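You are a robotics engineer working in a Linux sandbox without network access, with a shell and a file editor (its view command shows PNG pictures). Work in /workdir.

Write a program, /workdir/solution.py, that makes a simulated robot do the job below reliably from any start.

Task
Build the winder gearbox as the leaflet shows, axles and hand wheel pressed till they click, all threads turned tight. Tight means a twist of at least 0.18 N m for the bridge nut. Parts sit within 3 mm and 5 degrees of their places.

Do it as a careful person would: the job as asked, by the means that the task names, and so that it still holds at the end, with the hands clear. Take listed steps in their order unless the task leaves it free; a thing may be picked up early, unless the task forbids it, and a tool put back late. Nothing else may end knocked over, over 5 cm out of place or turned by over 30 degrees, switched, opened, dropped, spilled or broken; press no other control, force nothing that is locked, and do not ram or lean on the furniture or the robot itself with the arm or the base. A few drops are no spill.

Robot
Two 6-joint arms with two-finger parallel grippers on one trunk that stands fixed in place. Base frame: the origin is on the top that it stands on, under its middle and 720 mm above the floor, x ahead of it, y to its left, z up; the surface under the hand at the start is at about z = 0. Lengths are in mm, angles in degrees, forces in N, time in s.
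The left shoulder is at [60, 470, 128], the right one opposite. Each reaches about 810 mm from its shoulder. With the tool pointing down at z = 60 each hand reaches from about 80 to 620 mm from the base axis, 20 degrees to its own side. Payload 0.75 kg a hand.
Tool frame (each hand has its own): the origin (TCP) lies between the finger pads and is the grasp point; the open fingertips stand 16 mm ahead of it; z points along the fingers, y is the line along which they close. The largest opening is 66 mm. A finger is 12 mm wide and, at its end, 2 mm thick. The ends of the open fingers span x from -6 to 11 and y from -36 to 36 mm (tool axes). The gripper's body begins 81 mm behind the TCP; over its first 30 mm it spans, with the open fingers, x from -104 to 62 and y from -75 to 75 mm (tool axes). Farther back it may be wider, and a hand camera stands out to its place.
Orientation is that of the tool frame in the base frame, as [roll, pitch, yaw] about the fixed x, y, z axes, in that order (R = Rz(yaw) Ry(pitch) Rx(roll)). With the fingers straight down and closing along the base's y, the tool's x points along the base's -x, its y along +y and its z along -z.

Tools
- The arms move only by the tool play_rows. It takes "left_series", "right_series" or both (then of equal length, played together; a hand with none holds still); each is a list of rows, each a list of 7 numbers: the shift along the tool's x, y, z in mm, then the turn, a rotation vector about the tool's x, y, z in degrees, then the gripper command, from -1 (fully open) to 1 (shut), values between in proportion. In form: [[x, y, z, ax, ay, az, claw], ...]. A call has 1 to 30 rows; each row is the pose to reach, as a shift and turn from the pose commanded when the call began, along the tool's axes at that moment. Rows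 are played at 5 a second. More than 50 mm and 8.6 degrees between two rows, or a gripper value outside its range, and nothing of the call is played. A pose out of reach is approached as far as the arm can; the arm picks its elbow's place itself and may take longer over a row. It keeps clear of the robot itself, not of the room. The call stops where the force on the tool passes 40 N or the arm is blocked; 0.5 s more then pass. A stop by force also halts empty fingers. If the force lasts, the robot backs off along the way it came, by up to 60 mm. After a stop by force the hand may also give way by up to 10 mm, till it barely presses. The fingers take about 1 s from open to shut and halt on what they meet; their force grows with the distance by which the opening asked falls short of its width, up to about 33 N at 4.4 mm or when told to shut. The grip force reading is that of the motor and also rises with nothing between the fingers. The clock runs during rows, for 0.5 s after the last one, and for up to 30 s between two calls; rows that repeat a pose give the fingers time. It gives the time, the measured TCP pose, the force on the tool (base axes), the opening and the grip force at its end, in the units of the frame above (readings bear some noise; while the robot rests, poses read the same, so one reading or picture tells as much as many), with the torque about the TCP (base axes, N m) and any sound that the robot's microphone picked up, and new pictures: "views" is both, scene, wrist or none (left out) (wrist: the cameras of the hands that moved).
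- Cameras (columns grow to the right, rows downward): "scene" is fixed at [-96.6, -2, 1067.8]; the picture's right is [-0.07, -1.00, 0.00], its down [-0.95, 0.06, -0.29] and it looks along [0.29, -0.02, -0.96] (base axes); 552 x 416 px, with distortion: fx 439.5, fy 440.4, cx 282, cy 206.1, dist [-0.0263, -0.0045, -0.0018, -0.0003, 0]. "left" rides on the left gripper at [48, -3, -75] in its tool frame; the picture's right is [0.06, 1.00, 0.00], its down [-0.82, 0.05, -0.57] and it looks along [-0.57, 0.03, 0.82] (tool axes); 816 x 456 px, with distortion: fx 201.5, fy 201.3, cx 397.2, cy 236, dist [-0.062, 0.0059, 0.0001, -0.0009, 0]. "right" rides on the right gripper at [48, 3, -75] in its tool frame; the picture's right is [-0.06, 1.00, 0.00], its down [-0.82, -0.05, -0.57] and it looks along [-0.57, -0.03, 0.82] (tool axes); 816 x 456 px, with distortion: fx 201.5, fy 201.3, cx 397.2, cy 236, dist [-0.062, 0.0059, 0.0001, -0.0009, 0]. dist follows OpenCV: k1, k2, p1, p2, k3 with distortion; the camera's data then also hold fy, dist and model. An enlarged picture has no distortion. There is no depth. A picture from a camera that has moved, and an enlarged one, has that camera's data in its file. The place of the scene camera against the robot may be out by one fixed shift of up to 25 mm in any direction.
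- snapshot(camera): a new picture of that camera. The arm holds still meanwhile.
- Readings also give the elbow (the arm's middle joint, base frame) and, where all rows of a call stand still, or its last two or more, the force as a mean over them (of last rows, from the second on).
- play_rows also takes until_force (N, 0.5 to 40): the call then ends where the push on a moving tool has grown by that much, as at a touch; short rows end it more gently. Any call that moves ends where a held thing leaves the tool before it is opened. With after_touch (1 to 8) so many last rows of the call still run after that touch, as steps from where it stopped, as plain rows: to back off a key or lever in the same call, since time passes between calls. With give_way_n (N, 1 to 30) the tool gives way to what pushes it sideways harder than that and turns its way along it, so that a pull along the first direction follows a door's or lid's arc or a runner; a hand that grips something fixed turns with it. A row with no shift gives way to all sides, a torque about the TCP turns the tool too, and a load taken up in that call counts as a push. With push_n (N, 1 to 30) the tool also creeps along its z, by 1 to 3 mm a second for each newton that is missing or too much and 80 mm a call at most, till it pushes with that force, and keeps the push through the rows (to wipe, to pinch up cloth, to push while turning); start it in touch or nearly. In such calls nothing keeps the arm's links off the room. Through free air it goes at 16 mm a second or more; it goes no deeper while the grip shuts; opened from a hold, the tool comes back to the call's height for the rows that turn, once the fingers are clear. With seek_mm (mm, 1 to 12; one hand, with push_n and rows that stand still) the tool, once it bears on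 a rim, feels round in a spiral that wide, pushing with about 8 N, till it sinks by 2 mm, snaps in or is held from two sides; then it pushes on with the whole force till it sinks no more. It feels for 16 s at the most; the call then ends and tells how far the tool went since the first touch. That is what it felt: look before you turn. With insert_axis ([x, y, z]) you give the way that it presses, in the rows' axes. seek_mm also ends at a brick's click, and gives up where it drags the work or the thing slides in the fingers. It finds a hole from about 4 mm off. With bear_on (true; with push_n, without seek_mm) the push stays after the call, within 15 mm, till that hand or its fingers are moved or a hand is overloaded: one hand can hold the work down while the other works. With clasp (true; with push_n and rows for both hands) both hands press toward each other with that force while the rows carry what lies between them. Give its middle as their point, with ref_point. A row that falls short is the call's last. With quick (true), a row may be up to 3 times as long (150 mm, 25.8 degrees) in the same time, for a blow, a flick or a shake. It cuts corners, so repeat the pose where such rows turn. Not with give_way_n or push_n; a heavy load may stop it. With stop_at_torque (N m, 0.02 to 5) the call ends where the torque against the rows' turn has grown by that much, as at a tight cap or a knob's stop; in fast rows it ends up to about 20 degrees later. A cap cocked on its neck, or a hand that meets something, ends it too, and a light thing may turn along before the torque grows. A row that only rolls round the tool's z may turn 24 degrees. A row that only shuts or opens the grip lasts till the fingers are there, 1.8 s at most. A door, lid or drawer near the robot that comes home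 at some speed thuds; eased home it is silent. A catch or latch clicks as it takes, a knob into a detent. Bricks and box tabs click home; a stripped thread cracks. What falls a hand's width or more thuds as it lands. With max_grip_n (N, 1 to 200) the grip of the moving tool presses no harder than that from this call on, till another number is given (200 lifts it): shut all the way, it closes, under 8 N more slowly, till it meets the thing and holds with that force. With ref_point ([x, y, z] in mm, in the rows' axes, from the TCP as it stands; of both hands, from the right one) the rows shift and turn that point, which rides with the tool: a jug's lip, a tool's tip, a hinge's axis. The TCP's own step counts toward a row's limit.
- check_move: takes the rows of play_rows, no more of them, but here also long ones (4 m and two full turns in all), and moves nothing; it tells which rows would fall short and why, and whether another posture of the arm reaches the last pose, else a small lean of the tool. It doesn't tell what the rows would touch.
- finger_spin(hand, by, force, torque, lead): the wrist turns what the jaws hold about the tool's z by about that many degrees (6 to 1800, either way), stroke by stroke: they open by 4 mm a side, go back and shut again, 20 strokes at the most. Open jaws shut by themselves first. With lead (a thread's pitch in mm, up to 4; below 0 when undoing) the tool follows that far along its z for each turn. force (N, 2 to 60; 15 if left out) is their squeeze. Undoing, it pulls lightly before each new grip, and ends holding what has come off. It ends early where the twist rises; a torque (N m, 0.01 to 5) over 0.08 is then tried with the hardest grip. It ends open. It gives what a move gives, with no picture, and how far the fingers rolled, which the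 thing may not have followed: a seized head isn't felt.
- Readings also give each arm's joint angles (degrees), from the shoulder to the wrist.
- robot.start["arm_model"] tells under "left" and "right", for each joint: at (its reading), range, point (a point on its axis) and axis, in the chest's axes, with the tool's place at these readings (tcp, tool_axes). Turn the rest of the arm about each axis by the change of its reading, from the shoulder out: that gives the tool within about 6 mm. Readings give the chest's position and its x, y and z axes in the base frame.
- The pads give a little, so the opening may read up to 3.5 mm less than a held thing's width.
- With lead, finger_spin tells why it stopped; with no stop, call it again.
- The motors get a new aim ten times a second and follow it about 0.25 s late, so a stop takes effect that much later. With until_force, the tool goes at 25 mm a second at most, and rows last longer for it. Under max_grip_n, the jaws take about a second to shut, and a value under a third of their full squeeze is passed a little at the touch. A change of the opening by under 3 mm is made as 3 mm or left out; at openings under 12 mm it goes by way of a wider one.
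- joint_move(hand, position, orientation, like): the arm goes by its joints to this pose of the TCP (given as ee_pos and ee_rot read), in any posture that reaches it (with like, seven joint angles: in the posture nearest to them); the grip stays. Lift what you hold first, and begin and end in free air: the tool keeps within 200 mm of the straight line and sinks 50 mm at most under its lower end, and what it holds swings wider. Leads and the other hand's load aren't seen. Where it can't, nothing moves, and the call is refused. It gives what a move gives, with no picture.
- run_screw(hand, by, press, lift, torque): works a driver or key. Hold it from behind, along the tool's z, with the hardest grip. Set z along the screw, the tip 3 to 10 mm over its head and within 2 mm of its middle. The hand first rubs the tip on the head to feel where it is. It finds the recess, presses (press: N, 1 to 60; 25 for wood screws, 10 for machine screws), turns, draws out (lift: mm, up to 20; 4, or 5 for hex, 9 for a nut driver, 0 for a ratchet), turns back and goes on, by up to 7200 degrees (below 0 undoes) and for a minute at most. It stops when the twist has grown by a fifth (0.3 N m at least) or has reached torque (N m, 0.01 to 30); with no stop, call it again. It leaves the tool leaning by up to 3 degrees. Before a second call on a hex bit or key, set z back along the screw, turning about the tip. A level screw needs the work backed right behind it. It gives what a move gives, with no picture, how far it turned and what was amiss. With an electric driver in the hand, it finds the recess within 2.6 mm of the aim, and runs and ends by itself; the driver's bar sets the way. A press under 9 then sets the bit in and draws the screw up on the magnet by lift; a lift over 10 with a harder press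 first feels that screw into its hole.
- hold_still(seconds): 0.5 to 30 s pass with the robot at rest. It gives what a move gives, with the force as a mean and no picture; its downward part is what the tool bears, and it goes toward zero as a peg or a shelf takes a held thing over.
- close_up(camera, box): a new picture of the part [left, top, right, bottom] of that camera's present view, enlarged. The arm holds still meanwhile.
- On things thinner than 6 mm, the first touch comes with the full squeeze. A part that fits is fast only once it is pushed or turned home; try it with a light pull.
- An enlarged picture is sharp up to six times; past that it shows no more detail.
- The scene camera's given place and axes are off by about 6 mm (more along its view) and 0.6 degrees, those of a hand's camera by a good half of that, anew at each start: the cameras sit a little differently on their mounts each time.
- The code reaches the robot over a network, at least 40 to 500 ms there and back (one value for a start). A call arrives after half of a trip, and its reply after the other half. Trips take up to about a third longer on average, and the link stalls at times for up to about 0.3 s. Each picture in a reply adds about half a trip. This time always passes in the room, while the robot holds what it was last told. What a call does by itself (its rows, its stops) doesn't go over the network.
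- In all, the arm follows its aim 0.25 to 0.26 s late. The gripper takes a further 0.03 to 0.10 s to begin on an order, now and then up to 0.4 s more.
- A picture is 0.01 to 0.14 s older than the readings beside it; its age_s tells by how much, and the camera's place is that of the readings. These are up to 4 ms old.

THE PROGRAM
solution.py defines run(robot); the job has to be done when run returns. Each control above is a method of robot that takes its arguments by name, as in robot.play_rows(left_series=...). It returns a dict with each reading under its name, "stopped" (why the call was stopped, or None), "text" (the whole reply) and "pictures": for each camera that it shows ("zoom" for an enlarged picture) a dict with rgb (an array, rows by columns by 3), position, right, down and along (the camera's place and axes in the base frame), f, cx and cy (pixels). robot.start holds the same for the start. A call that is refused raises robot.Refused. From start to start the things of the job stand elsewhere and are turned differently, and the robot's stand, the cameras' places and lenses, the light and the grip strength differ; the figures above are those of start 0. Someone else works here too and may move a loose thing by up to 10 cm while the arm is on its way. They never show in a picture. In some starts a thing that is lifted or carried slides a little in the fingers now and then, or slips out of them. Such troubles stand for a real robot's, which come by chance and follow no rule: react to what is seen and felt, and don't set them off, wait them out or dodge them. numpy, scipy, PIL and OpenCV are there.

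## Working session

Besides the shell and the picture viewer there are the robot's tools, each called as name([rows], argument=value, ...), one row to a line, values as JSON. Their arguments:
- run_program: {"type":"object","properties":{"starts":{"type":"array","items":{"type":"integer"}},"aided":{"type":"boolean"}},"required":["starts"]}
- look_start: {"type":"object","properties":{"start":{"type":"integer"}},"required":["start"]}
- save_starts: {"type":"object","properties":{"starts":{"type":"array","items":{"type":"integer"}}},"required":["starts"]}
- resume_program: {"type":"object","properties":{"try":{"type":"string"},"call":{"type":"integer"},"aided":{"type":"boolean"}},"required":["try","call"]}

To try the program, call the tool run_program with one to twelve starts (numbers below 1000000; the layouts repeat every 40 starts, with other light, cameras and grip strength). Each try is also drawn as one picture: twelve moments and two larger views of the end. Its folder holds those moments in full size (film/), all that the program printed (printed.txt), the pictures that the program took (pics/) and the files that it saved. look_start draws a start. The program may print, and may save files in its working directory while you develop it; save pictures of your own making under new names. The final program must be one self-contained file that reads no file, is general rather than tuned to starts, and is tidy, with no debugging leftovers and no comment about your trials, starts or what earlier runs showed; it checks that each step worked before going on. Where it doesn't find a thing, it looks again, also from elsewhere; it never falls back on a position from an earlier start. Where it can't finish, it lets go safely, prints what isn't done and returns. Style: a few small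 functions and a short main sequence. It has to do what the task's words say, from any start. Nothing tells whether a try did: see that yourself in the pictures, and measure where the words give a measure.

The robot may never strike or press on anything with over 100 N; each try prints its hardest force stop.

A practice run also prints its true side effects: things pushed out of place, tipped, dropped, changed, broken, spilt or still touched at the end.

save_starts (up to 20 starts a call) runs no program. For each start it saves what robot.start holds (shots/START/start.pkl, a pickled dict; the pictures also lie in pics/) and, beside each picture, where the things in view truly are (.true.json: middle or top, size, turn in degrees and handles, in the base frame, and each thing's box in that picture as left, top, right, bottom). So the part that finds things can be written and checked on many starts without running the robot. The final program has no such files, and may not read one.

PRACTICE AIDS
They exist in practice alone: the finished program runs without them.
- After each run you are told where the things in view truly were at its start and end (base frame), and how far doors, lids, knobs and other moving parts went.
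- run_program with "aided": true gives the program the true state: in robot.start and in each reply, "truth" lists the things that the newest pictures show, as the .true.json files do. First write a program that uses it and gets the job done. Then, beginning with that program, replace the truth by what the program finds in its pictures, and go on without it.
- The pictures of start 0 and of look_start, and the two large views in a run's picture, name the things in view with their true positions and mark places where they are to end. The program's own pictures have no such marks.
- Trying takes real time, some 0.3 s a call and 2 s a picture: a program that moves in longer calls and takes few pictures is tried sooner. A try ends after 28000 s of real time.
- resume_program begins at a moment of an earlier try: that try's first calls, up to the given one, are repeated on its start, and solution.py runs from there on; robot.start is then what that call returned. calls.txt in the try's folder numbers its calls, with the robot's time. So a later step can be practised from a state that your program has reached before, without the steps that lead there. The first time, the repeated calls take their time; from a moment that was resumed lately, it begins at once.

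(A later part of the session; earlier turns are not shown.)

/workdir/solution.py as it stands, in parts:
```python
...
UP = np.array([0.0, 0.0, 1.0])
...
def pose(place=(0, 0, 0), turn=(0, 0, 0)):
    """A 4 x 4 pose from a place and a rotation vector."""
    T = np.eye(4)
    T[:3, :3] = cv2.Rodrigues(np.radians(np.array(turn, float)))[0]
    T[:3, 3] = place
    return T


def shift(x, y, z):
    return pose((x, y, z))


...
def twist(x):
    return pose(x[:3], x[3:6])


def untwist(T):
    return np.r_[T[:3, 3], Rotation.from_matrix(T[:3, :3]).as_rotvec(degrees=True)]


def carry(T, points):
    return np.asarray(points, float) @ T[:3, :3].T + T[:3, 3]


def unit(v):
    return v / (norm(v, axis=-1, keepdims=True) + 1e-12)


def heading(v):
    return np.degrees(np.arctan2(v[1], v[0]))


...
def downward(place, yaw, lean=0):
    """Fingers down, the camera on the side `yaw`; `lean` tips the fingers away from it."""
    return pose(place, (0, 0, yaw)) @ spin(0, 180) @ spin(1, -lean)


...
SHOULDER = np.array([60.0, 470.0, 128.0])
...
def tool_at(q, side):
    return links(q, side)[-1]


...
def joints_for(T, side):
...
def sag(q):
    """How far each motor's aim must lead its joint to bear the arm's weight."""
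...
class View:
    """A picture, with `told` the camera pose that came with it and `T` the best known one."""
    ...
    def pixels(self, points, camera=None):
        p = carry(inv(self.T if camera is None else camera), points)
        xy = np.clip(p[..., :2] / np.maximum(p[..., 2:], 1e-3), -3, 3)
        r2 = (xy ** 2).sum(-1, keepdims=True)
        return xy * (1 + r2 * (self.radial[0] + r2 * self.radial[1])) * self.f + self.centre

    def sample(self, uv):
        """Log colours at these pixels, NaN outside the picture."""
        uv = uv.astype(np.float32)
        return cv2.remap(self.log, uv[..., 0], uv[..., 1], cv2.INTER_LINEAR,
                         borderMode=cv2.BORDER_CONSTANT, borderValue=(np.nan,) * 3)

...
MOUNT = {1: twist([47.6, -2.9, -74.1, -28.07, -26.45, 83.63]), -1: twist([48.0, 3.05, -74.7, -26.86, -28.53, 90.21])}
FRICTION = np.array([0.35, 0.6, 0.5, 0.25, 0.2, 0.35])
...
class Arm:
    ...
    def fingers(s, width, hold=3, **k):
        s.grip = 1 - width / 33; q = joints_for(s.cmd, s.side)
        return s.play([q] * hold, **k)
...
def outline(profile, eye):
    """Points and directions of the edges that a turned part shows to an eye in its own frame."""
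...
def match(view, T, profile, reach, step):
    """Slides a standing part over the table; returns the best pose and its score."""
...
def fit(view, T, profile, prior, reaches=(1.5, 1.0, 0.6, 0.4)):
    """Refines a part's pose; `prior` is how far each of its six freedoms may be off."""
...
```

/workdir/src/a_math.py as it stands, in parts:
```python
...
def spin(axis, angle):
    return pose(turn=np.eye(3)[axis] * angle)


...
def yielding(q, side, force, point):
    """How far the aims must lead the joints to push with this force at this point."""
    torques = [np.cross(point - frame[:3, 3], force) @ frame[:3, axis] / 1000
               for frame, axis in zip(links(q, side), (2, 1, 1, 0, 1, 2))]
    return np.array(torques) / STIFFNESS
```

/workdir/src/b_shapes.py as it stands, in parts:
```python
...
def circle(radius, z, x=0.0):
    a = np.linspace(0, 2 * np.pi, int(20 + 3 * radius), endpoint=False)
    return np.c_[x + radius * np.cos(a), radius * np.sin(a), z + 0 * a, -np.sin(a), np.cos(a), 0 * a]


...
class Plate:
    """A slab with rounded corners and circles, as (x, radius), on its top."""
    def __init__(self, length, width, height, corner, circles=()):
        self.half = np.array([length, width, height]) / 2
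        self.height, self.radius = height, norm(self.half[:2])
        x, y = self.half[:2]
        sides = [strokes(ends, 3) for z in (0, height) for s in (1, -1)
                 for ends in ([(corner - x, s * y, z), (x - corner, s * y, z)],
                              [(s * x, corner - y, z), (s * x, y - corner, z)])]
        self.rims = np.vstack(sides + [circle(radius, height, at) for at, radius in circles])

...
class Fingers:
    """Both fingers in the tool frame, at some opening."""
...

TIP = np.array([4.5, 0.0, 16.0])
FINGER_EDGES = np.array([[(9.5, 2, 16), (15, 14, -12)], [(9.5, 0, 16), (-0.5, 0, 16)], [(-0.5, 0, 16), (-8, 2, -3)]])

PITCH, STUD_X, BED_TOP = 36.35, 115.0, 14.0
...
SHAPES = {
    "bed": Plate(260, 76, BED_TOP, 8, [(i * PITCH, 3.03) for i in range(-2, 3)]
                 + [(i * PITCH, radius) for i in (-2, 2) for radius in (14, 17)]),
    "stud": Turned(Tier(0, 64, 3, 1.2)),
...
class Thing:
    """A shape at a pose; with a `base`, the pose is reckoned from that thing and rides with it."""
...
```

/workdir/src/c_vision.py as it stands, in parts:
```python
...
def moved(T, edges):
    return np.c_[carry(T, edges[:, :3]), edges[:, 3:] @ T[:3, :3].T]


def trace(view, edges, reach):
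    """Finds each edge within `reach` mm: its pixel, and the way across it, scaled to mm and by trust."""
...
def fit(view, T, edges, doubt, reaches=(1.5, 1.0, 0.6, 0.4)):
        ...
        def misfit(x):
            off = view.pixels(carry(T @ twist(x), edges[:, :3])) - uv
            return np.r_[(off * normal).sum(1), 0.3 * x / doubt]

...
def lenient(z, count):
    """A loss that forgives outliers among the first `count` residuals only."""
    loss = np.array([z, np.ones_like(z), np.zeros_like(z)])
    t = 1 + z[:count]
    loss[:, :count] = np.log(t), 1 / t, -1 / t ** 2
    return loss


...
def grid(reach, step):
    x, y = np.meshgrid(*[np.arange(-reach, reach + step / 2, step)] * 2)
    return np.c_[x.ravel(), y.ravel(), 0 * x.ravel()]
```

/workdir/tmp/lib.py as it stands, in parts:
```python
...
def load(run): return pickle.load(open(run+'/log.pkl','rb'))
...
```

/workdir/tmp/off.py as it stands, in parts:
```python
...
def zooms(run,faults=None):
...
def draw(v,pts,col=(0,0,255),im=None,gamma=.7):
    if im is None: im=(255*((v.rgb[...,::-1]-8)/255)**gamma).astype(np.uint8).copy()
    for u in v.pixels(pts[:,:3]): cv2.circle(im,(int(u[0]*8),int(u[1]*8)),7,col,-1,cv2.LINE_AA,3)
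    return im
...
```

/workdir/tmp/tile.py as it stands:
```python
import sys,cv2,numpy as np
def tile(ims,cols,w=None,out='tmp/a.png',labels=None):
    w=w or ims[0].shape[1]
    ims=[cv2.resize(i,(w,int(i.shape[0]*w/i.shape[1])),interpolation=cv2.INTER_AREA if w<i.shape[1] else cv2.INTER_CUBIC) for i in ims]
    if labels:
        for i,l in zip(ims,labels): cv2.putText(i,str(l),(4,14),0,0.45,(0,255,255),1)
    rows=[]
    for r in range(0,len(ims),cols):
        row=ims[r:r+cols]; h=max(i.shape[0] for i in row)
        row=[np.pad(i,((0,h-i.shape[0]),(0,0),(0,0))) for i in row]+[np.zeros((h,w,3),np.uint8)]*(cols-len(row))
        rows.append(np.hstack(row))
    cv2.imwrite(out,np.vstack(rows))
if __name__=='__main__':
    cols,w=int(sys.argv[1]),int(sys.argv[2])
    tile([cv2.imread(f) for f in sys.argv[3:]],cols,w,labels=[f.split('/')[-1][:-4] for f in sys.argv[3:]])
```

```bash
cd /workdir; python3 - <<'EOF'
s=open('src/b_shapes.py').read()
s=s.replace("TIP = np.array([4.5, 0.0, 16.0])","TIP = np.array([3.1, 0.0, 16.7])")
s=s.replace("FINGER_EDGES = np.array([[(9.5, 2, 16), (15, 14, -12)], [(9.5, 0, 16), (-0.5, 0, 16)], [(-0.5, 0, 16), (-8, 2, -3)]])",
"FINGER_EDGES = TIP + [[(5, 2, 0), (10.5, 14.3, -28)], [(5, 0, 0), (-5, 0, 0)], [(-5, 0, 0), (-11.7, 1.85, -20)]]")
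open('src/b_shapes.py','w').write(s)
EOF
cat > src/d_arm.py <<'EOF'


# ---------------------------------------------------------------- one arm


class Arm:
    """Moves in true poses: `fault` holds its joints' offsets and what is left of its camera's."""

    def __init__(self, robot, side, readings):
        self.robot, self.side, self.readings = robot, side, readings
        self.name = "left" if side > 0 else "right"
        self.fault, self.mount = np.zeros(12), MOUNT[side]
        self.opening, self.command, self.heard = 66.0, None, ""

    def call(self, control, **arguments):
        reply = getattr(self.robot, control)(**arguments)
        self.readings.update(reply)
        self.heard += " ".join(line for line in reply["text"].split("\n") if "sound" in line)
        return reply

    def reading(self, key):
        return self.readings[f"{self.name}_{key}"]

    @property
    def q(self):
        turn = Rotation.from_euler("xyz", self.reading("ee_rot"), degrees=True).as_rotvec(degrees=True)
        return joints_for(pose(self.reading("ee_pos"), turn), self.side)

    @property
    def T(self):
        return tool_at(self.q + self.fault[:6], self.side)

    def camera(self, q, fault):
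        return tool_at(q + fault[:6], self.side) @ twist(fault[6:]) @ self.mount

    def aim(self, T):
        q = joints_for(T, self.side) - self.fault[:6]
        return q + sag(q)

    def jump(self, q):
        """Goes to these joint aims by the robot's own planner, which also makes the command known."""
        T = tool_at(q, self.side)
        self.call("joint_move", hand=self.name, position=T[:3, 3].tolist(),
                  orientation=Rotation.from_matrix(T[:3, :3]).as_euler("xyz", degrees=True).tolist())
        self.command = q

    def play(self, aims, **options):
        """Plays joint aims, one a row; returns whether all of them were played."""
        for first in range(0, len(aims), 30):
            origin, batch = inv(tool_at(self.command, self.side)), aims[first:first + 30]
            rows = [[*untwist(origin @ tool_at(q, self.side)).tolist(), 1 - self.opening / 33] for q in batch]
            if self.call("play_rows", **{self.name + "_series": rows}, views="none", **options)["stopped"]:
                self.command = self.q
                return False
            self.command = batch[-1]
        return True

    def travel(self, T, rest=2):
        """Goes through free air, the TCP in a straight line and the wrist the way its joints allow."""
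        start, end = self.command, self.aim(T)
        a, b = tool_at(start, self.side), tool_at(end, self.side)
        count = int(max(norm(b[:3, 3] - a[:3, 3]) / 35, abs(end - start).max() / 5,
                        (abs(end - start)[[0, 5]].sum() + abs(end - start)[3]) / 7)) + 1
        aims = []
        for share in np.arange(1, count + 1) / count:
            step = tool_at(start + (end - start) * share, self.side)
            step[:3, 3] = a[:3, 3] + (b[:3, 3] - a[:3, 3]) * share
            aims.append(joints_for(step, self.side))
        return self.play(aims + [end] * rest)

    def glide(self, T, step=10, rest=2, **options):
        """Goes in a straight line from where the tool is, leading each joint by its friction."""
        origin = self.T
        way = untwist(inv(origin) @ T)
        count = int(max(norm(way[:3]) / step, norm(way[3:]) / 5)) + 1
        aims = np.array([self.aim(origin @ twist(way * i / count)) for i in range(count + 1)])
        aims = list(aims[1:] + FRICTION * np.clip((aims[1:] - aims[0]) / 0.15, -1, 1))
        return self.play(aims + aims[-1:] * rest, **options)

    def settle(self, T, point, across=0.5, upright=2.0):
        """Glides to T until `point`, given in the tool frame, is that near to its place."""
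        for _ in range(6):
            self.glide(T)
            off = carry(T, point) - carry(self.T, point)
            if norm(off[:2]) < across and abs(off[2]) < upright:
                break

    def grip(self, opening, **options):
        rows = 2 + int(abs(self.reading("gripper_width") - opening) / 12)
        self.opening = opening
        self.play([self.command] * rows, **options)

    def look(self, points):
        """An enlarged picture that takes in these points."""
        T = self.camera(self.q, self.fault)
        p = carry(inv(T), points)
        xy = np.clip(p[:, :2] / np.maximum(p[:, 2:], 1), -2, 2)
        lens = self.robot.start["pictures"][self.name] if self.name in self.robot.start["pictures"] else LENS
        uv = xy * (1 + lens["dist"][0] * np.minimum((xy ** 2).sum(1, keepdims=True), 3)) * lens["f"]
        uv += (lens["cx"], lens["cy"])
        size = np.array([816, 456])
        half = size / 2 * np.clip(((np.ptp(uv, axis=0) + 10) / size).max(), 1 / 6, 0.8)
        middle = np.clip((uv.min(0) + uv.max(0)) / 2, half, size - half)
        box = [int(round(edge)) for edge in (*(middle - half), *(middle + half))]
        picture = self.robot.close_up(camera=self.name, box=box)["pictures"]["zoom"]
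        return View(picture, T, Thing("fingers", self.T, shape=Fingers(self.reading("gripper_width"))))

    def find_fingers(self):
        """Learns how the camera sits on its mount from where it sees the fingers."""
        edges = moved(self.T, Fingers(self.reading("gripper_width")).edges(None))
        view = self.look(carry(self.T, TIP + [(x, y, 0) for x in (-25, 25) for y in (-60, 60)]))
        moves = np.array([move + UP * z for move in grid(9, 1) for z in np.arange(-15, 16, 1.5)]) @ self.T[:3, :3].T
        best = pose(moves[match(view, edges, moves, 0.7).argmax()])
        found, share = fit(view, best @ self.T @ pose(TIP), moved(best, edges), np.repeat([5, 0.2], 3), (1.5, 1, 0.7))
        if share > 0.6:
            self.mount = pose(TIP) @ inv(found) @ self.T @ self.mount
        return share > 0.6


LENS = dict(f=201.5, cx=397.2, cy=236, dist=[-0.062])
EOF
cat > src/e_cal.py <<'EOF'


# ---------------------------------------------------------------- calibration

Sight = namedtuple("Sight", "arm q view points uv normal")


def adjust(arms, bed, sights):
    """Fits both arms' faults and the bed's place to what was seen of the bed."""
    doubt = np.tile([1.8] * 6 + [0.4] * 3 + [0.25] * 3, 2)

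    def misfit(x):
        B, off = pose((*x[24:26], 0), (0, 0, x[26])), []
        for s in sights:
            camera = s.arm.camera(s.q, x[:12] if s.arm is arms[0] else x[12:24])
            off.append(((s.view.pixels(carry(B, s.points), camera) - s.uv) * s.normal).sum(1))
        return np.r_[np.concatenate(off), 0.6 * x[:24] / doubt]

    count = sum(len(s.uv) for s in sights)
    x = np.r_[arms[0].fault, arms[1].fault, bed.T[:2, 3], heading(bed.T[:3, 0])]
    x = least_squares(misfit, x, loss=lambda z: lenient(z, count), f_scale=max(0.3, 40 / count), max_nfev=25).x
    arms[0].fault, arms[1].fault, bed.at = x[:12], x[12:24], pose((*x[24:26], 0), (0, 0, x[26]))
    for s in sights:
        s.view.T = s.arm.camera(s.q, s.arm.fault)
        s.view.fingers.at = tool_at(s.q + s.arm.fault[:6], s.arm.side)


def find_ring(view, near, channel, reach):
    """The middle of the bed's teal (channel 1) or blue (channel 2) ring, and how sure that is."""
    cells = near + grid(reach + 24, 1).reshape(2 * reach + 49, -1, 3)
    colours = np.log(view.sample(view.pixels(cells)))
    tint = np.nan_to_num(colours[..., channel] - colours[..., 0])
    r = norm(grid(24, 1), axis=1).reshape(49, 49)
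    band, rest = np.exp(-(r - 15.5) ** 2 / 4), np.exp(-(r - 11) ** 2 / 4) + np.exp(-(r - 20) ** 2 / 4)
    score = cv2.matchTemplate(tint, (band / band.sum() - rest / rest.sum()).astype(np.float32), cv2.TM_CCOEFF_NORMED)
    return cells[24:-24, 24:-24].reshape(-1, 3)[score.argmax()], score.max()


def calibrate(arms, bed, studs):
    rings = np.array([(-2 * PITCH, 0, BED_TOP), (2 * PITCH, 0, BED_TOP)])
    corners = [(x, y, BED_TOP) for x in (-160, 160) for y in (-55, 55)]
    sights = []
    for arm in arms:
        for back, height, roll, lean in ((70, 200, 0, 0), (40, 150, 70, 0), (40, 150, -70, 0), (160, 130, 0, 25),
                                         (0, 210, 140 * arm.side, 0)):
            away = (bed.T[:3, 3] - SHOULDER * [1, arm.side, 0]) * [1, 1, 0]
            place = bed.T[:3, 3] - unit(away) * max(back, norm(away) - 500) + UP * height
            place[0] = min(place[0], 330)
            arm.travel(downward(place, heading(away) + 180 + roll, lean), rest=4)
            view = arm.look(carry(bed.T, corners))
            found = [find_ring(view, carry(bed.T, rings[i]), 1 + i, 55) for i in (0, 1)]
            if min(score for _, score in found) > 0.45:
                uv = view.pixels([place for place, _ in found])
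                scale = norm(found[0][0] - view.T[:3, 3]) / view.f[0]
                sights.append(Sight(arm, arm.q, view, rings.repeat(2, 0), uv.repeat(2, 0), np.tile(np.eye(2), (2, 1)) * scale))
                adjust(arms, bed, sights)
        arm.travel(downward((280, 400 * arm.side, 220), 180), rest=0)
    for reach in (2.5, 1.5, 1.0, 0.7):
        for i, s in enumerate(sights):
            edges = s.view.outline([bed], studs)
            sights[i] = Sight(*s[:3], carry(inv(bed.T), edges[:, :3]), *trace(s.view, edges, reach))
        adjust(arms, bed, sights)
    return sights
EOF
cat > src/dev.py <<'EOF'

import pickle, os, time
np.set_printoptions(suppress=True, linewidth=200, precision=2)
LOG = []
OUT = []
class Rec:
    def __init__(s, robot): s.r = robot; s.start = robot.start; s.Refused = robot.Refused; s.last = robot.start; LOG.append(('start', {}, robot.start))
    def __getattr__(s, n):
        def f(**k):
            r = getattr(s.r, n)(**k); LOG.append((n, k, r))
            if 'left_ee_pos' in r: s.last = r
            return r
        return f
def P(*a): OUT.append('[%d] ' % (len(LOG) - 1) + ' '.join(('%.2f' % x if isinstance(x, float) else str(x)) for x in a))
def save(**state):
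    pickle.dump(LOG, open('log.pkl', 'wb')); open('out.txt', 'w').write('\n'.join(OUT) + '\n'); pickle.dump(state, open('state.pkl', 'wb'))
def mark(v, pts, name, im=None, col=(0, 0, 255)):
    if im is None: im = (255 * ((v.rgb[..., ::-1] - 8) / 255) ** 0.7).astype(np.uint8).copy()
    for u in v.pixels(pts[:, :3]): cv2.circle(im, (int(u[0] * 8), int(u[1] * 8)), 7, col, -1, cv2.LINE_AA, 3)
    cv2.imwrite('m%03d_%s.png' % (len(LOG) - 1, name), im); return im
def box(T, r, h): return carry(T, [(x, y, z) for x in (-r, r) for y in (-r, r) for z in (0, h)])
def say(A, tag):
    r = A.robot.last; extra = [l for l in r['text'].split('\n') if not l.startswith(('left_', 'right_', 'chest', 'time', 'left joints', 'right joints', 'stops so', 'stopped'))]
    P(tag, 't', r['time'], 'at', A.T[:3, 3], 'F', A.reading('ft_force'), 'M', A.reading('moment'), 'w', A.reading('gripper_width'), '|', (r['stopped'] or '')[:110], extra or '')
def raw(A, rows, **k):
    return A.call('play_rows', **{A.name + '_series': [[*r, 1 - A.opening / 33] for r in rows]}, views='none', **k)
KEYS = ('fault', 'mount', 'command', 'opening')
def store(arms, **k): return dict(arms=[{n: getattr(a, n) for n in KEYS} for a in arms], faults={a.side: np.r_[a.fault[:6], untwist(twist(a.fault[6:]) @ a.mount @ inv(MOUNT[a.side]))] for a in arms}, **k)
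def begin(robot, run=None):
    rb = Rec(robot); readings = dict(robot.start); arms = [Arm(rb, s, readings) for s in (1, -1)]; st = {}
    if run:
        st = pickle.load(open(f'/workdir/runs/{run}/state.pkl', 'rb'))
        for a, d in zip(arms, st['arms']): a.__dict__.update(d)
    return rb, arms, st
EOF
cat > tmp/mk.sh <<'EOF'
cd /workdir; cat src/[a-e]_*.py src/dev.py - > solution.py
EOF
sh tmp/mk.sh <<'EOF'
def run(robot):
    rb,arms,st=begin(robot); L,R=arms
    try:
        t=robot.start['truth'][0]; bed=Thing('bed',pose((*t['centre'][:2],0),(0,0,t['yaw']))); studs=[Thing('stud',shift(s*STUD_X,0,14),bed) for s in (-1,1)]
        for A in arms:
            P('fingers',A.find_fingers(),untwist(A.mount@inv(MOUNT[A.side]))); A.jump(A.aim(downward((*A.T[:2,3],250),180)))
        R.travel(downward((280,-400,220),180))
        s=calibrate(arms,bed,studs); P(len(s),L.fault,R.fault,untwist(bed.T),t['centre'],t['yaw']); st['B']=bed.T; st['used']=[x.q for x in s]
    finally: save(**{**st,**store(arms)})
EOF
```

```text
(no output)
```

run_program(starts=[0,2,21,26], aided=true)

```text
start 0: the program ran to its end; ended at 87 s after 31 calls; force stops 0; side effects: none; picture: runs/014_start0/film.png
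truly, at the start (base frame, mm): gearbox bed middle [213.0, 36.0, 39.0], turned -102.0 degrees; short spacer middle [295.0, 310.0, 4.0], turned 98.0 degrees; medium spacer middle [298.0, 371.0, 9.0], turned 66.0 degrees; long spacer middle [132.0, 202.0, 13.0], turned 2.0 degrees; input gear middle [182.0, -403.0, 34.0], turned -75.0 degrees; double gear middle [333.0, -167.0, 9.0], turned -42.0 degrees; double gear middle [87.0, -269.0, 9.0], turned -8.0 degrees; double gear middle [109.0, -156.0, 9.0], turned 8.0 degrees; output gear middle [277.0, -267.0, 10.0], turned 142.0 degrees; pillar middle [207.0, 362.0, 24.0], turned 174.0 degrees; pillar middle [308.0, 188.0, 24.0], turned 51.0 degrees; gearbox bridge middle [350.0, 40.0, 15.0], turned -90.0 degrees; gear axle middle [355.0, 391.0, 38.0], turned -90.0 degrees; gear axle middle [355.0, 353.0, 38.0], turned -90.0 degrees; gear axle middle [355.0, 315.0, 38.0], turned -90.0 degrees; gear axle middle [355.0, 277.0, 38.0], turned -90.0 degrees
truly, at the end (base frame, mm): gearbox bed middle [213.0, 36.0, 39.0], turned -102.0 degrees; short spacer middle [295.0, 310.0, 4.0], turned 98.0 degrees; medium spacer middle [298.0, 371.0, 9.0], turned 66.0 degrees; long spacer middle [132.0, 202.0, 13.0], turned 2.0 degrees; input gear middle [182.0, -403.0, 34.0], turned -75.0 degrees; double gear middle [333.0, -167.0, 9.0], turned -42.0 degrees; double gear middle [87.0, -269.0, 9.0], turned -8.0 degrees; double gear middle [109.0, -156.0, 9.0], turned 8.0 degrees; output gear middle [277.0, -267.0, 10.0], turned 142.0 degrees; pillar middle [207.0, 362.0, 24.0], turned 174.0 degrees; pillar middle [308.0, 188.0, 24.0], turned 51.0 degrees; gearbox bridge middle [350.0, 40.0, 15.0], turned -90.0 degrees; gear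 axle middle [355.0, 391.0, 38.0], turned -90.0 degrees; gear axle middle [355.0, 353.0, 38.0], turned -90.0 degrees; gear axle middle [355.0, 315.0, 38.0], turned -90.0 degrees; gear axle middle [355.0, 277.0, 38.0], turned -90.0 degrees

start 2: the program ran to its end; ended at 81 s after 31 calls; force stops 0; side effects: none; picture: runs/014_start2/film.png
truly, at the start (base frame, mm): gearbox bed middle [293.0, 2.0, 39.0], turned -88.0 degrees; short spacer middle [143.0, 88.0, 4.0], turned 172.0 degrees; medium spacer middle [337.0, 250.0, 9.0], turned -164.0 degrees; long spacer middle [358.0, 48.0, 13.0], turned -165.0 degrees; input gear middle [404.0, -299.0, 34.0], turned 55.0 degrees; double gear middle [305.0, -294.0, 9.0], turned 60.0 degrees; double gear middle [208.0, -198.0, 9.0], turned 175.0 degrees; double gear middle [208.0, -375.0, 9.0], turned 162.0 degrees; output gear middle [288.0, -212.0, 10.0], turned 176.0 degrees; pillar middle [322.0, 344.0, 24.0], turned 166.0 degrees; pillar middle [278.0, 315.0, 24.0], turned 29.0 degrees; gearbox bridge middle [400.0, -10.0, 15.0], turned -90.0 degrees; gear axle middle [402.0, 348.0, 38.0], turned -88.0 degrees; gear axle middle [403.0, 310.0, 38.0], turned -88.0 degrees; gear axle middle [404.0, 272.0, 38.0], turned -88.0 degrees; gear axle middle [405.0, 234.0, 38.0], turned -88.0 degrees
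truly, at the end (base frame, mm): gearbox bed middle [293.0, 2.0, 39.0], turned -88.0 degrees; short spacer middle [143.0, 88.0, 4.0], turned 172.0 degrees; medium spacer middle [337.0, 250.0, 9.0], turned -164.0 degrees; long spacer middle [358.0, 48.0, 13.0], turned -165.0 degrees; input gear middle [404.0, -299.0, 34.0], turned 55.0 degrees; double gear middle [305.0, -294.0, 9.0], turned 60.0 degrees; double gear middle [208.0, -198.0, 9.0], turned 175.0 degrees; double gear middle [208.0, -375.0, 9.0], turned 162.0 degrees; output gear middle [288.0, -212.0, 10.0], turned 176.0 degrees; pillar middle [322.0, 344.0, 24.0], turned 166.0 degrees; pillar middle [278.0, 315.0, 24.0], turned 29.0 degrees; gearbox bridge middle [400.0, -10.0, 15.0], turned -90.0 degrees; gear axle middle [402.0, 348.0, 38.0], turned -88.0 degrees; gear axle middle [403.0, 310.0, 38.0], turned -88.0 degrees; gear axle middle [404.0, 272.0, 38.0], turned -88.0 degrees; gear axle middle [405.0, 234.0, 38.0], turned -88.0 degrees

start 21: the program ran to its end; ended at 84 s after 31 calls; force stops 0; side effects: none; picture: runs/014_start21/film.png
truly, at the start (base frame, mm): gearbox bed middle [167.0, -171.0, 39.0], turned -148.0 degrees; short spacer middle [396.0, 47.0, 4.0], turned 163.0 degrees; medium spacer middle [243.0, -27.0, 9.0], turned 172.0 degrees; long spacer middle [312.0, 97.0, 13.0], turned -64.0 degrees; input gear middle [246.0, -400.0, 34.0], turned 83.0 degrees; double gear middle [353.0, -281.0, 9.0], turned -88.0 degrees; double gear middle [223.0, -485.0, 9.0], turned -8.0 degrees; double gear middle [349.0, -352.0, 9.0], turned -100.0 degrees; output gear middle [167.0, -324.0, 10.0], turned -140.0 degrees; pillar middle [217.0, 229.0, 24.0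], turned -2.0 degrees; pillar middle [183.0, 63.0, 24.0], turned -133.0 degrees; gearbox bridge middle [400.0, -110.0, 15.0], turned -90.0 degrees; gear axle middle [404.0, 250.0, 38.0], turned -98.0 degrees; gear axle middle [399.0, 212.0, 38.0], turned -98.0 degrees; gear axle middle [394.0, 174.0, 38.0], turned -98.0 degrees; gear axle middle [389.0, 137.0, 38.0], turned -98.0 degrees
truly, at the end (base frame, mm): gearbox bed middle [167.0, -171.0, 39.0], turned -148.0 degrees; short spacer middle [396.0, 47.0, 4.0], turned 163.0 degrees; medium spacer middle [243.0, -27.0, 9.0], turned 172.0 degrees; long spacer middle [312.0, 97.0, 13.0], turned -64.0 degrees; input gear middle [246.0, -400.0, 34.0], turned 83.0 degrees; double gear middle [353.0, -281.0, 9.0], turned -88.0 degrees; double gear middle [223.0, -485.0, 9.0], turned -8.0 degrees; double gear middle [349.0, -352.0, 9.0], turned -100.0 degrees; output gear middle [167.0, -324.0, 10.0], turned -140.0 degrees; pillar middle [217.0, 229.0, 24.0], turned -2.0 degrees; pillar middle [183.0, 63.0, 24.0], turned -133.0 degrees; gearbox bridge middle [400.0, -110.0, 15.0], turned -90.0 degrees; gear axle middle [404.0, 250.0, 38.0], turned -98.0 degrees; gear axle middle [399.0, 212.0, 38.0], turned -98.0 degrees; gear axle middle [394.0, 174.0, 38.0], turned -98.0 degrees; gear axle middle [389.0, 137.0, 38.0], turned -98.0 degrees

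start 26: the program ran to its end; ended at 74 s after 31 calls; force stops 0; side effects: none; picture: runs/014_start26/film.png
truly, at the start (base frame, mm): gearbox bed middle [255.0, -25.0, 39.0], turned 97.0 degrees; short spacer middle [106.0, 236.0, 4.0], turned 43.0 degrees; medium spacer middle [324.0, 185.0, 9.0], turned 53.0 degrees; long spacer middle [89.0, 281.0, 13.0], turned -66.0 degrees; input gear middle [218.0, -205.0, 34.0], turned 56.0 degrees; double gear middle [309.0, -216.0, 9.0], turned -40.0 degrees; double gear middle [368.0, -419.0, 9.0], turned 163.0 degrees; double gear middle [178.0, -346.0, 9.0], turned 175.0 degrees; output gear middle [290.0, -429.0, 10.0], turned -11.0 degrees; pillar middle [324.0, 274.0, 24.0], turned -33.0 degrees; pillar middle [258.0, 140.0, 24.0], turned 16.0 degrees; gearbox bridge middle [358.0, 23.0, 15.0], turned -83.0 degrees; gear axle middle [372.0, 355.0, 38.0], turned -90.0 degrees; gear axle middle [372.0, 317.0, 38.0], turned -90.0 degrees; gear axle middle [372.0, 279.0, 38.0], turned -90.0 degrees; gear axle middle [372.0, 241.0, 38.0], turned -90.0 degrees
truly, at the end (base frame, mm): gearbox bed middle [255.0, -25.0, 39.0], turned 97.0 degrees; short spacer middle [106.0, 236.0, 4.0], turned 43.0 degrees; medium spacer middle [324.0, 185.0, 9.0], turned 53.0 degrees; long spacer middle [89.0, 281.0, 13.0], turned -66.0 degrees; input gear middle [218.0, -205.0, 34.0], turned 56.0 degrees; double gear middle [309.0, -216.0, 9.0], turned -40.0 degrees; double gear middle [368.0, -419.0, 9.0], turned 163.0 degrees; double gear middle [178.0, -346.0, 9.0], turned 175.0 degrees; output gear middle [290.0, -429.0, 10.0], turned -11.0 degrees; pillar middle [324.0, 274.0, 24.0], turned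 -33.0 degrees; pillar middle [258.0, 140.0, 24.0], turned 16.0 degrees; gearbox bridge middle [358.0, 23.0, 15.0], turned -83.0 degrees; gear axle middle [372.0, 355.0, 38.0], turned -90.0 degrees; gear axle middle [372.0, 317.0, 38.0], turned -90.0 degrees; gear axle middle [372.0, 279.0, 38.0], turned -90.0 degrees; gear axle middle [372.0, 241.0, 38.0], turned -90.0 degrees
```

```bash
cd /workdir; tail -n 5 runs/014*/out.txt; tail -qn 1 runs/014*/calls.txt
```

```text
==> runs/014_start0/out.txt <==
[1] fingers True [ 3.02 -2.16  2.31  0.08  0.05 -0.18]
[3] fingers True [-3.97  0.58  9.28 -0.12  0.06  0.21]
[31] 10 [-0.07  0.22  0.17  1.62  3.11 -0.04  0.12  1.11  0.72  0.2  -0.04 -0.  ] [-1.05 -0.12 -0.28  3.46  1.62 -2.35  0.02 -0.14  0.2  -0.28  0.06 -0.05] [ 208.03   39.66    0.     -0.     -0.   -101.59] [213.0, 36.0, 39.0] -102.00

==> runs/014_start2/out.txt <==
[1] fingers True [-0.55 -2.06  2.16  0.08  0.03 -0.13]
[3] fingers True [-0.62 -1.85 -2.43  0.15 -0.03 -0.13]
[31] 10 [ 1.02 -0.08  0.57 -1.61 -1.6  -0.35  0.06 -0.29 -0.35 -0.03 -0.06 -0.01] [-2.29 -0.28  0.17  4.53  0.38  2.04 -0.05  0.05  0.57  0.22 -0.19  0.04] [298.32   2.17   0.     0.     0.   -88.67] [293.0, 2.0, 39.0] -88.00

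==> runs/014_start21/out.txt <==
[1] fingers True [ 1.03  0.49 -2.17 -0.07  0.02  0.02]
[3] fingers True [-3.95 -0.65  7.34  0.03  0.07  0.02]
[31] 8 [-0.71  0.78 -0.17  2.37 -1.12 -0.62 -0.06  0.04 -0.45 -0.06 -0.03 -0.01] [ 0.21  0.03 -0.17  1.21 -1.13  1.71  0.06  0.43  0.23  0.07 -0.03  0.03] [ 169.42 -171.6     0.     -0.     -0.   -148.02] [167.0, -171.0, 39.0] -148.00

==> runs/014_start26/out.txt <==
[1] fingers True [-2.49  0.55  4.03  0.    0.03 -0.07]
[3] fingers True [ 1.57  1.01 -2.56  0.12  0.06 -0.21]
[31] 10 [ 0.31  0.07  0.05 -2.2  -0.52  2.64 -0.12  0.18  0.44 -0.09 -0.04  0.05] [ 0.45 -0.2   0.09 -1.91  0.96  1.53  0.44 -0.45  1.35 -0.34 -0.08  0.03] [253.42 -27.6    0.     0.     0.    96.78] [255.0, -25.0, 39.0] 97.00
31 87.2 s play_rows
31 81.3 s play_rows
31 84.1 s play_rows
31 73.7 s play_rows
```

```bash
cd /workdir; cat > tmp/t16.py <<'EOF'
exec(open('/workdir/tmp/off.py').read())
rows=[]; ims=[]
for run in ('014_start0','014_start2','014_start21','014_start26'):
    st=pickle.load(open(f'runs/{run}/state.pkl','rb')); Z=zooms(run,st['faults'])[2:]; B=st['B']; bed=Thing('bed',B); studs=[Thing('stud',shift(s*STUD_X,0,14),bed) for s in (-1,1)]; obs=[]
    for v in Z:
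        E=v.outline([bed]+studs); T,g=fit(v,B,E,np.array([2,2,.5,.15,.15,.5]),(1.5,1,.7)); print(run,v.i,round(g,2),untwist(inv(B)@T))
        E=moved(T@inv(B),E); obs.append((v,T,carry(inv(T),E[:,:3]),*trace(v,E,1.0)))
        if run=='014_start2': ims.append(draw(v,E))
    def warp(P,d):
        Q=P.copy(); top=abs(P[:,2]-14)<.01; bot=P[:,2]<.01; side=abs(abs(P[:,1])-38)<.01; end=abs(abs(P[:,0])-130)<.01; stud=~top&~bot|(abs(abs(P[:,0])-115)<3.1)&(abs(P[:,1])<4)
        inner=top&~side&~end&~stud; i=np.round(P[:,0]/PITCH); i[abs(P[:,0])>50]=2*np.sign(P[abs(P[:,0])>50,0]); c=np.c_[i*PITCH,0*i,0*i+14]; r=norm(P-c,axis=1)
        dr=np.select([r<4,r<15],[d[1],d[2]],d[3]); Q[inner]+=(unit(P-c)*dr[:,None]+np.c_[i*d[0],0*i,0*i])[inner]
        Q[:,1]+=np.sign(P[:,1])*side*np.where(top,d[4],d[5]); Q[:,0]+=np.sign(P[:,0])*end*np.where(top,d[6],d[7]); Q[:,0]+=np.sign(P[:,0])*stud*d[8]; Q[:,2]+=(P[:,2]>76)*d[9]
        return Q
    r=least_squares(lambda d:np.concatenate([((v.pixels(carry(T,warp(P,d)))-uv)*n).sum(1) for v,T,P,uv,n in obs]),np.zeros(10),loss='cauchy',f_scale=.2); rows.append(r.x)
print('pitch hole rin rout sidetop sidebot endtop endbot studx studz'); print(np.array(rows))
tile(ims[1:9:2],2,816)
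EOF
python3 tmp/t16.py
```

```text
014_start0 7 0.64 [-0.03  0.02  0.41  0.24  0.18  0.04]
014_start0 9 0.74 [-0.09 -0.07  0.02  0.32  0.03 -0.01]
014_start0 12 0.71 [ 0.15 -0.26  0.07 -0.06  0.4   0.05]
014_start0 14 0.68 [ 0.03  0.38 -0.16  0.3   0.15 -0.01]
014_start0 17 0.82 [ 0.13  0.26 -0.05  0.12  0.3   0.03]
014_start0 20 0.8 [-0.07  0.11 -0.11  0.54 -0.05 -0.1 ]
014_start0 22 0.65 [-0.   -0.04 -0.31  0.04 -0.02  0.01]
014_start0 25 0.79 [-0.05  0.11  0.01  0.45  0.02  0.01]
014_start0 27 0.76 [ 0.59  0.05  0.51  0.29 -0.13  0.03]
014_start0 30 0.84 [-0.01 -0.03  0.23  0.32 -0.16  0.02]
014_start2 7 0.67 [-0.01 -0.17  0.2   0.22  0.09  0.13]
014_start2 9 0.77 [-0.04 -0.03  0.05 -0.15  0.16  0.05]
014_start2 12 0.79 [ 0.29  0.18  0.49  0.05 -0.31  0.02]
014_start2 14 0.71 [-0.53 -0.34  0.46  0.44  0.31  0.38]
014_start2 17 0.88 [-0.05  0.01  0.15 -0.43 -0.12 -0.05]
014_start2 20 0.7 [-0.13 -0.02  0.07  0.25 -0.14 -0.13]
014_start2 22 0.77 [-0.04  0.11  0.25  0.09 -0.22 -0.01]
014_start2 25 0.75 [ 0.09 -0.04  0.19  0.17 -0.16 -0.07]
014_start2 27 0.78 [ 0.17 -0.02  0.1   0.22 -0.19 -0.12]
014_start2 30 0.88 [-0.02  0.04  0.38 -0.01 -0.19 -0.  ]
014_start21 7 0.86 [ 0.    0.19 -0.32 -0.09 -0.09 -0.07]
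014_start21 9 0.72 [-0.01  0.14 -0.13  0.12 -0.05 -0.04]
014_start21 12 0.74 [-0.17  0.05 -0.77  0.2   0.01 -0.12]
014_start21 14 0.84 [-0.1  -0.34  0.32  0.03 -0.13 -0.11]
014_start21 17 0.79 [ 0.15  0.9  -0.71  0.32  0.   -0.02]
014_start21 20 0.68 [-0.17 -0.05 -0.36  0.48  0.04 -0.01]
014_start21 22 0.75 [ 0.13  0.17  0.29  0.43 -0.07  0.01]
014_start21 25 0.76 [ 0.21  0.07 -0.16  0.16  0.02  0.02]
014_start21 27 0.72 [-1.53 -0.71 -0.98  0.15  0.1  -0.16]
014_start21 30 0.74 [-0.12  0.05  0.12  0.35 -0.1   0.06]
014_start26 7 0.77 [-0.07  0.01  0.22  0.12 -0.14  0.03]
014_start26 9 0.71 [-0.02 -0.04 -0.12 -0.07 -0.03  0.03]
014_start26 12 0.7 [ 0.05 -0.03  0.05 -0.02  0.02  0.07]
014_start26 14 0.67 [ 0.2   0.06  0.15  0.12 -0.1  -0.03]
014_start26 17 0.87 [-0.05 -0.03 -0.05 -0.04 -0.02 -0.08]
014_start26 20 0.7 [ 0.19 -0.01  0.2  -0.45  0.16 -0.11]
014_start26 22 0.8 [-0.17 -0.02 -0.17 -0.26  0.35 -0.04]
014_start26 25 0.82 [-0.14 -0.12 -0.03 -0.62  0.24 -0.04]
014_start26 27 0.79 [-0.02 -0.17  0.01 -0.49  0.17  0.01]
014_start26 30 0.77 [ 0.17 -0.06 -0.03 -0.4   0.47  0.01]
pitch hole rin rout sidetop sidebot endtop endbot studx studz
[[ 0.   -0.16  0.17 -0.09  0.12 -0.17 -0.03 -0.13 -0.15 -0.5 ]
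 [ 0.   -0.07  0.16 -0.07  0.08 -0.57 -0.06 -0.11 -0.08  0.44]
 [ 0.02 -0.02  0.15 -0.04  0.04 -0.1  -0.05 -0.19 -0.07 -0.02]
 [ 0.01 -0.12  0.17 -0.08  0.09 -0.34 -0.03 -0.19 -0.11 -0.91]]
```

```bash
cd /workdir; python3 - <<'EOF'
s=open('src/b_shapes.py').read()
s=s.replace("for z in (0, height) for s","for z in (0.6, height) for s").replace("radius in (14, 17)","radius in (14.15, 16.95)").replace("(i * PITCH, 3.03)","(i * PITCH, 3)").replace("Plate(260, 76,","Plate(260, 76.1,")
open('src/b_shapes.py','w').write(s)
s=open('src/c_vision.py').read()
s=s.replace("0.3 * x / doubt]","0.05 * len(edges) ** 0.5 * x / doubt]")
open('src/c_vision.py','w').write(s)
EOF
cat > src/x_exp.py <<'EOF'

def hand_at(point, yaw, lean=0): return downward(point, yaw, lean) @ pose(-TIP)
def cage(t, m=4): return box(t.T, t.shape.radius + m, t.shape.height)
def locate(A, t, reach, screens=(), shape=None):
    v = A.look(cage(t, reach + 2)); best = (-1,)
    teeth = [x.teeth[0] for x in t.shape.tiers if x.teeth]
    for ph in (np.arange(0, 360 / min(teeth), 360 / max(teeth) / 4) if teeth else [0]):
        c = Thing(t.name, t.T @ spin(2, ph)); E = v.outline([c], screens); m = grid(reach, 0.8); s = match(v, E, m, 0.5)
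        if s.max() > best[0]: best = (s.max(), pose(m[s.argmax()]) @ c.T)
    t.at = best[1]; T, g = fit(v, t.T, v.outline([t], screens), np.array([3, 3, 1, .5, .5, 3]), (1, .6, .4)); t.at = T
    P('locate', t.name, best[0], g, untwist(T)); mark(v, v.outline([t], screens), 'loc')
def inhand(A, t):
    v = A.look(cage(t)); T0 = t.T; E = v.outline([t]); m = np.array([a + UP * z for a in grid(3, .5) for z in (-2, 0, 2)]); s = match(v, E, m, .4); t.at = inv(A.T) @ pose(m[s.argmax()]) @ t.T
    T, g = fit(v, t.T, v.outline([t]), np.array([2, 2, 1.5, 2, 2, 3]), (1, .6, .4)); t.at = inv(A.T) @ T
    P('inhand', t.name, s.max(), g, untwist(inv(T0) @ T), 'foot', t.at[:3, 3], 'axis', t.at[:3, 2]); mark(v, v.outline([t]), 'held')
def pick(A, t, h, yaw, lean=0, opening=None, screens=(), reach=10, **k):
    p = t.T[:3, 3]; A.travel(hand_at([*p[:2], 115], yaw, lean), rest=0); A.opening = opening or min(66, 2 * t.shape.radius + 16)
    A.glide(hand_at(p + UP * (t.shape.height + 10), yaw, lean), step=25, rest=4); locate(A, t, reach, screens)
    G = hand_at(carry(t.T, UP * h), yaw, lean); A.glide(pose(UP * (t.shape.height - h + 4)) @ G); A.settle(G, TIP, 1.0, 1.2); P('at', carry(inv(t.T) @ A.T, TIP))
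    T = A.T; A.grip(0, **k); say(A, 'grip'); t.at = inv(T) @ t.T; t.at[1, 3] = 0; t.base = A
    A.glide(pose(UP * 25) @ A.T, rest=0); A.glide(pose(UP * (100 - t.T[2, 3])) @ A.T, step=30, rest=0)
def see_bed(A, bed, feats, screens):
    v = A.look(carry(bed.T, [(x, y, 14) for x in (-135, 135) for y in (-42, 42)])); E = v.outline(feats, screens)
    T, g = fit(v, bed.T, E, np.array([3, 3, .5, .15, .15, 1]), (2.5, 1.5, 1, .6)); P('bed', len(E), g, untwist(inv(bed.T) @ T)); bed.at = T; mark(v, v.outline(feats, screens), 'bed')
def over(A, t, place, yaw, lean=0):
    """tool pose that puts the held part upright with its foot at place"""
    T = downward((0, 0, 0), yaw, lean); ax = (T @ t.at)[:3, 2]; T = pose(turn=np.degrees(np.cross(ax, UP))) @ T
    return pose(place - (T @ t.at)[:3, 3]) @ T
def push(A, force, point, rows=4):
    q = A.q; y = yielding(q + A.fault[:6], A.side, -UP * force, point)
    return A.play([q + sag(q) + y + FRICTION * np.clip(y / 0.3, -1, 1)] * rows)
EOF
sed -i 's#src/dev.py - #src/dev.py src/x_exp.py - #' tmp/mk.sh
sh tmp/mk.sh <<'EOF'
def run(robot):
    rb,arms,st=begin(robot,'014_start0'); L,R=arms; bed=Thing('bed',st['B']); studs=[Thing('stud',shift(s*STUD_X,0,14),bed) for s in (-1,1)]
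    try:
        t=Thing('axle',shift(352,279,6)); rack=Thing('rack',pose((352,330,0),(0,0,90)),shape=Plate(220,40,22,3))
        pick(L,t,27,180,screens=[rack]); hole=carry(bed.T,(0,0,14)); yaw=heading(hole-SHOULDER)+180
        L.travel(over(L,t,hole+UP*80,yaw),rest=0); L.glide(over(L,t,hole+UP*15,yaw),step=25,rest=4); inhand(L,t); see_bed(L,bed,[bed]+studs,[t])
        tip=lambda:P('tip',carry(inv(bed.T)@t.T,(0,0,0)),(inv(bed.T)@t.T)[:2,2]*57)
        hole=carry(bed.T,(0,0,14)); L.settle(over(L,t,hole+UP*3.5,yaw),t.at[:3,3]); tip(); L.look(cage(t))
        L.glide(over(L,t,hole-UP*5,yaw),step=3); tip(); say(L,'in'); L.look(cage(t))
        L.glide(over(L,t,hole-UP*12,yaw),step=3); tip(); say(L,'in')
        for F in (4,8,12,16,20,24,28):
            push(L,F,t.T[:3,3]); tip(); say(L,F)
            if L.heard: break
        inhand(L,t)
    finally: save(**{**st,**store(arms),'B':bed.T})
EOF
cat > tmp/last.sh <<'EOF'
cd /workdir; R=$(ls -d runs/* | tail -1); echo $R; cat $R/out.txt; tail -1 $R/calls.txt
EOF
```

```text
(no output)
```

resume_program(try="014_start0", call=31, aided=true)

```text
start 0: the program crashed; ended at 136 s after 31 calls; force stops 1, the hardest at 53 N; side effects: gb base is still touched; gb axle3 is still touched; picture: runs/015_start0/film.png
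truly, at the start (base frame, mm): gearbox bed middle [213.0, 36.0, 39.0], turned -102.0 degrees; short spacer middle [295.0, 310.0, 4.0], turned 98.0 degrees; medium spacer middle [298.0, 371.0, 9.0], turned 66.0 degrees; long spacer middle [132.0, 202.0, 13.0], turned 2.0 degrees; input gear middle [182.0, -403.0, 34.0], turned -75.0 degrees; double gear middle [333.0, -167.0, 9.0], turned -42.0 degrees; double gear middle [87.0, -269.0, 9.0], turned -8.0 degrees; double gear middle [109.0, -156.0, 9.0], turned 8.0 degrees; output gear middle [277.0, -267.0, 10.0], turned 142.0 degrees; pillar middle [207.0, 362.0, 24.0], turned 174.0 degrees; pillar middle [308.0, 188.0, 24.0], turned 51.0 degrees; gearbox bridge middle [350.0, 40.0, 15.0], turned -90.0 degrees; gear axle middle [355.0, 391.0, 38.0], turned -90.0 degrees; gear axle middle [355.0, 353.0, 38.0], turned -90.0 degrees; gear axle middle [355.0, 315.0, 38.0], turned -90.0 degrees; gear axle middle [355.0, 277.0, 38.0], turned -90.0 degrees
truly, at the end (base frame, mm): gearbox bed middle [213.0, 36.0, 39.0], turned -102.0 degrees; short spacer middle [295.0, 310.0, 4.0], turned 98.0 degrees; medium spacer middle [298.0, 371.0, 9.0], turned 66.0 degrees; long spacer middle [132.0, 202.0, 13.0], turned 2.0 degrees; input gear middle [182.0, -403.0, 34.0], turned -75.0 degrees; double gear middle [333.0, -167.0, 9.0], turned -42.0 degrees; double gear middle [87.0, -269.0, 9.0], turned -8.0 degrees; double gear middle [109.0, -156.0, 9.0], turned 8.0 degrees; output gear middle [277.0, -267.0, 10.0], turned 142.0 degrees; pillar middle [207.0, 362.0, 24.0], turned 174.0 degrees; pillar middle [308.0, 188.0, 24.0], turned 51.0 degrees; gearbox bridge middle [350.0, 40.0, 15.0], turned -90.0 degrees; gear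 axle middle [355.0, 392.0, 38.0], turned -90.0 degrees; gear axle middle [355.0, 354.0, 38.0], turned -90.0 degrees; gear axle middle [355.0, 316.0, 38.0], turned -90.0 degrees; gear axle middle [213.0, 36.0, 38.0], turned -161.0 degrees
Traceback (most recent call last):
  File "solution.py", line 635, in run
    push(L,F,t.T[:3,3]); tip(); say(L,F)
    ~~~~^^^^^^^^^^^^^^^
  File "solution.py", line 623, in push
    return A.play([q + sag(q) + y + FRICTION * np.clip(y / 0.3, -1, 1)] * rows)
           ~~~~~~^^^^^^^^^^^^^^^^^^^^^^^^^^^^^^^^^^^^^^^^^^^^^^^^^^^^^^^^^^^^^^
  File "solution.py", line 427, in play
    if self.call("play_rows", **{self.name + "_series": rows}, views="none", **options)["stopped"]:
       ~~~~~~~~~^^^^^^^^^^^^^^^^^^^^^^^^^^^^^^^^^^^^^^^^^^^^^^^^^^^^^^^^^^^^^^^^^^^^^^^
  File "solution.py", line 391, in call
    reply = getattr(self.robot, control)(**arguments)
  File "solution.py", line 568, in f
    r = getattr(s.r, n)(**k); LOG.append((n, k, r))
Refused: row 1 steps farther than a row can; nothing moved
```

```bash
sh /workdir/tmp/last.sh; cd /workdir; R=$(ls -d runs/* | tail -1); python3 tmp/tile.py 3 640 $R/m*.png $(ls $R/pics/*zoom.png | tail -3 | head -2)
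```

```text
runs/015_start0
[3] locate axle 0.66 0.88 [344.88 282.83   5.54   0.09  -0.04   0.02]
[7] at [-0.18  0.32 27.09]
[8] grip t 101.00 at [346.56 282.35  49.32] F [4.4, -4.4, 0.0] M [0.02, -0.1, 0.06] w 4.40 |  
[13] inhand axle 0.68 0.82 [ 2.32  1.01 -2.11 -0.26 -0.98 -0.  ] foot [ 0.54  1.01 45.89] axis [ 0.02  0.01 -1.  ]
[14] bed 330 0.96 [ 0.44 -0.13  0.21  0.02 -0.   -0.05]
[20] tip [ 0.86  0.69 17.74] [-0.27 -0.16]
[22] tip [ 0.39 -0.01 10.37] [-0.19 -0.1 ]
[22] in t 122.90 at [206.94  37.29  56.45] F [0.5, 0.6, 3.8] M [0.15, -0.05, 0.04] w 4.40 |  
[24] tip [ 0.35 -0.05  4.35] [-0.28 -0.14]
[24] in t 125.50 at [206.88  37.41  50.43] F [-0.5, 3.0, 5.6] M [0.15, -0.01, 0.04] w 4.40 |  
[25] tip [0.33 0.03 3.35] [-0.28 -0.13]
[25] 4 t 127.20 at [206.97  37.42  49.43] F [0.7, -0.3, 10.8] M [0.0, -0.08, 0.0] w 4.40 |  ['heard: snap']
[26] tip [ 0.44 -0.11  3.2 ] [-0.5  -0.15]
[26] 8 t 128.90 at [206.84  37.52  49.29] F [-0.7, 2.1, 18.2] M [-0.02, -0.05, -0.01] w 4.40 |  
[27] tip [ 0.12 -0.41  2.32] [-0.42 -0.1 ]
[27] 12 t 130.60 at [206.64  37.82  48.41] F [0.5, -2.7, 24.8] M [0.27, 0.01, -0.01] w 4.40 |  
[28] tip [-1.48 -1.56 -6.56] [-0.05  0.26]
[28] 16 t 132.40 at [206.06  39.26  39.51] F [4.1, -7.7, 24.3] M [0.28, -0.07, 0.05] w 4.40 |  
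[29] tip [ -3.91  -3.16 -15.45] [0.66 0.82]
[29] 20 t 134.10 at [205.31  41.31  30.6 ] F [2.7, -6.7, 32.7] M [0.23, -0.06, -0.02] w 4.40 |  
[30] tip [ -4.22  -2.5  -15.15] [0.68 0.59]
[30] 24 t 135.40 at [205.83  41.51  30.9 ] F [0.3, -3.5, 1.7] M [0.09, -0.11, 0.04] w 4.40 | stopped in row 3 (left hand): the force on the tool passed its limit at 53 N (the readings are from after the  
61 135.4 s play_rows
```

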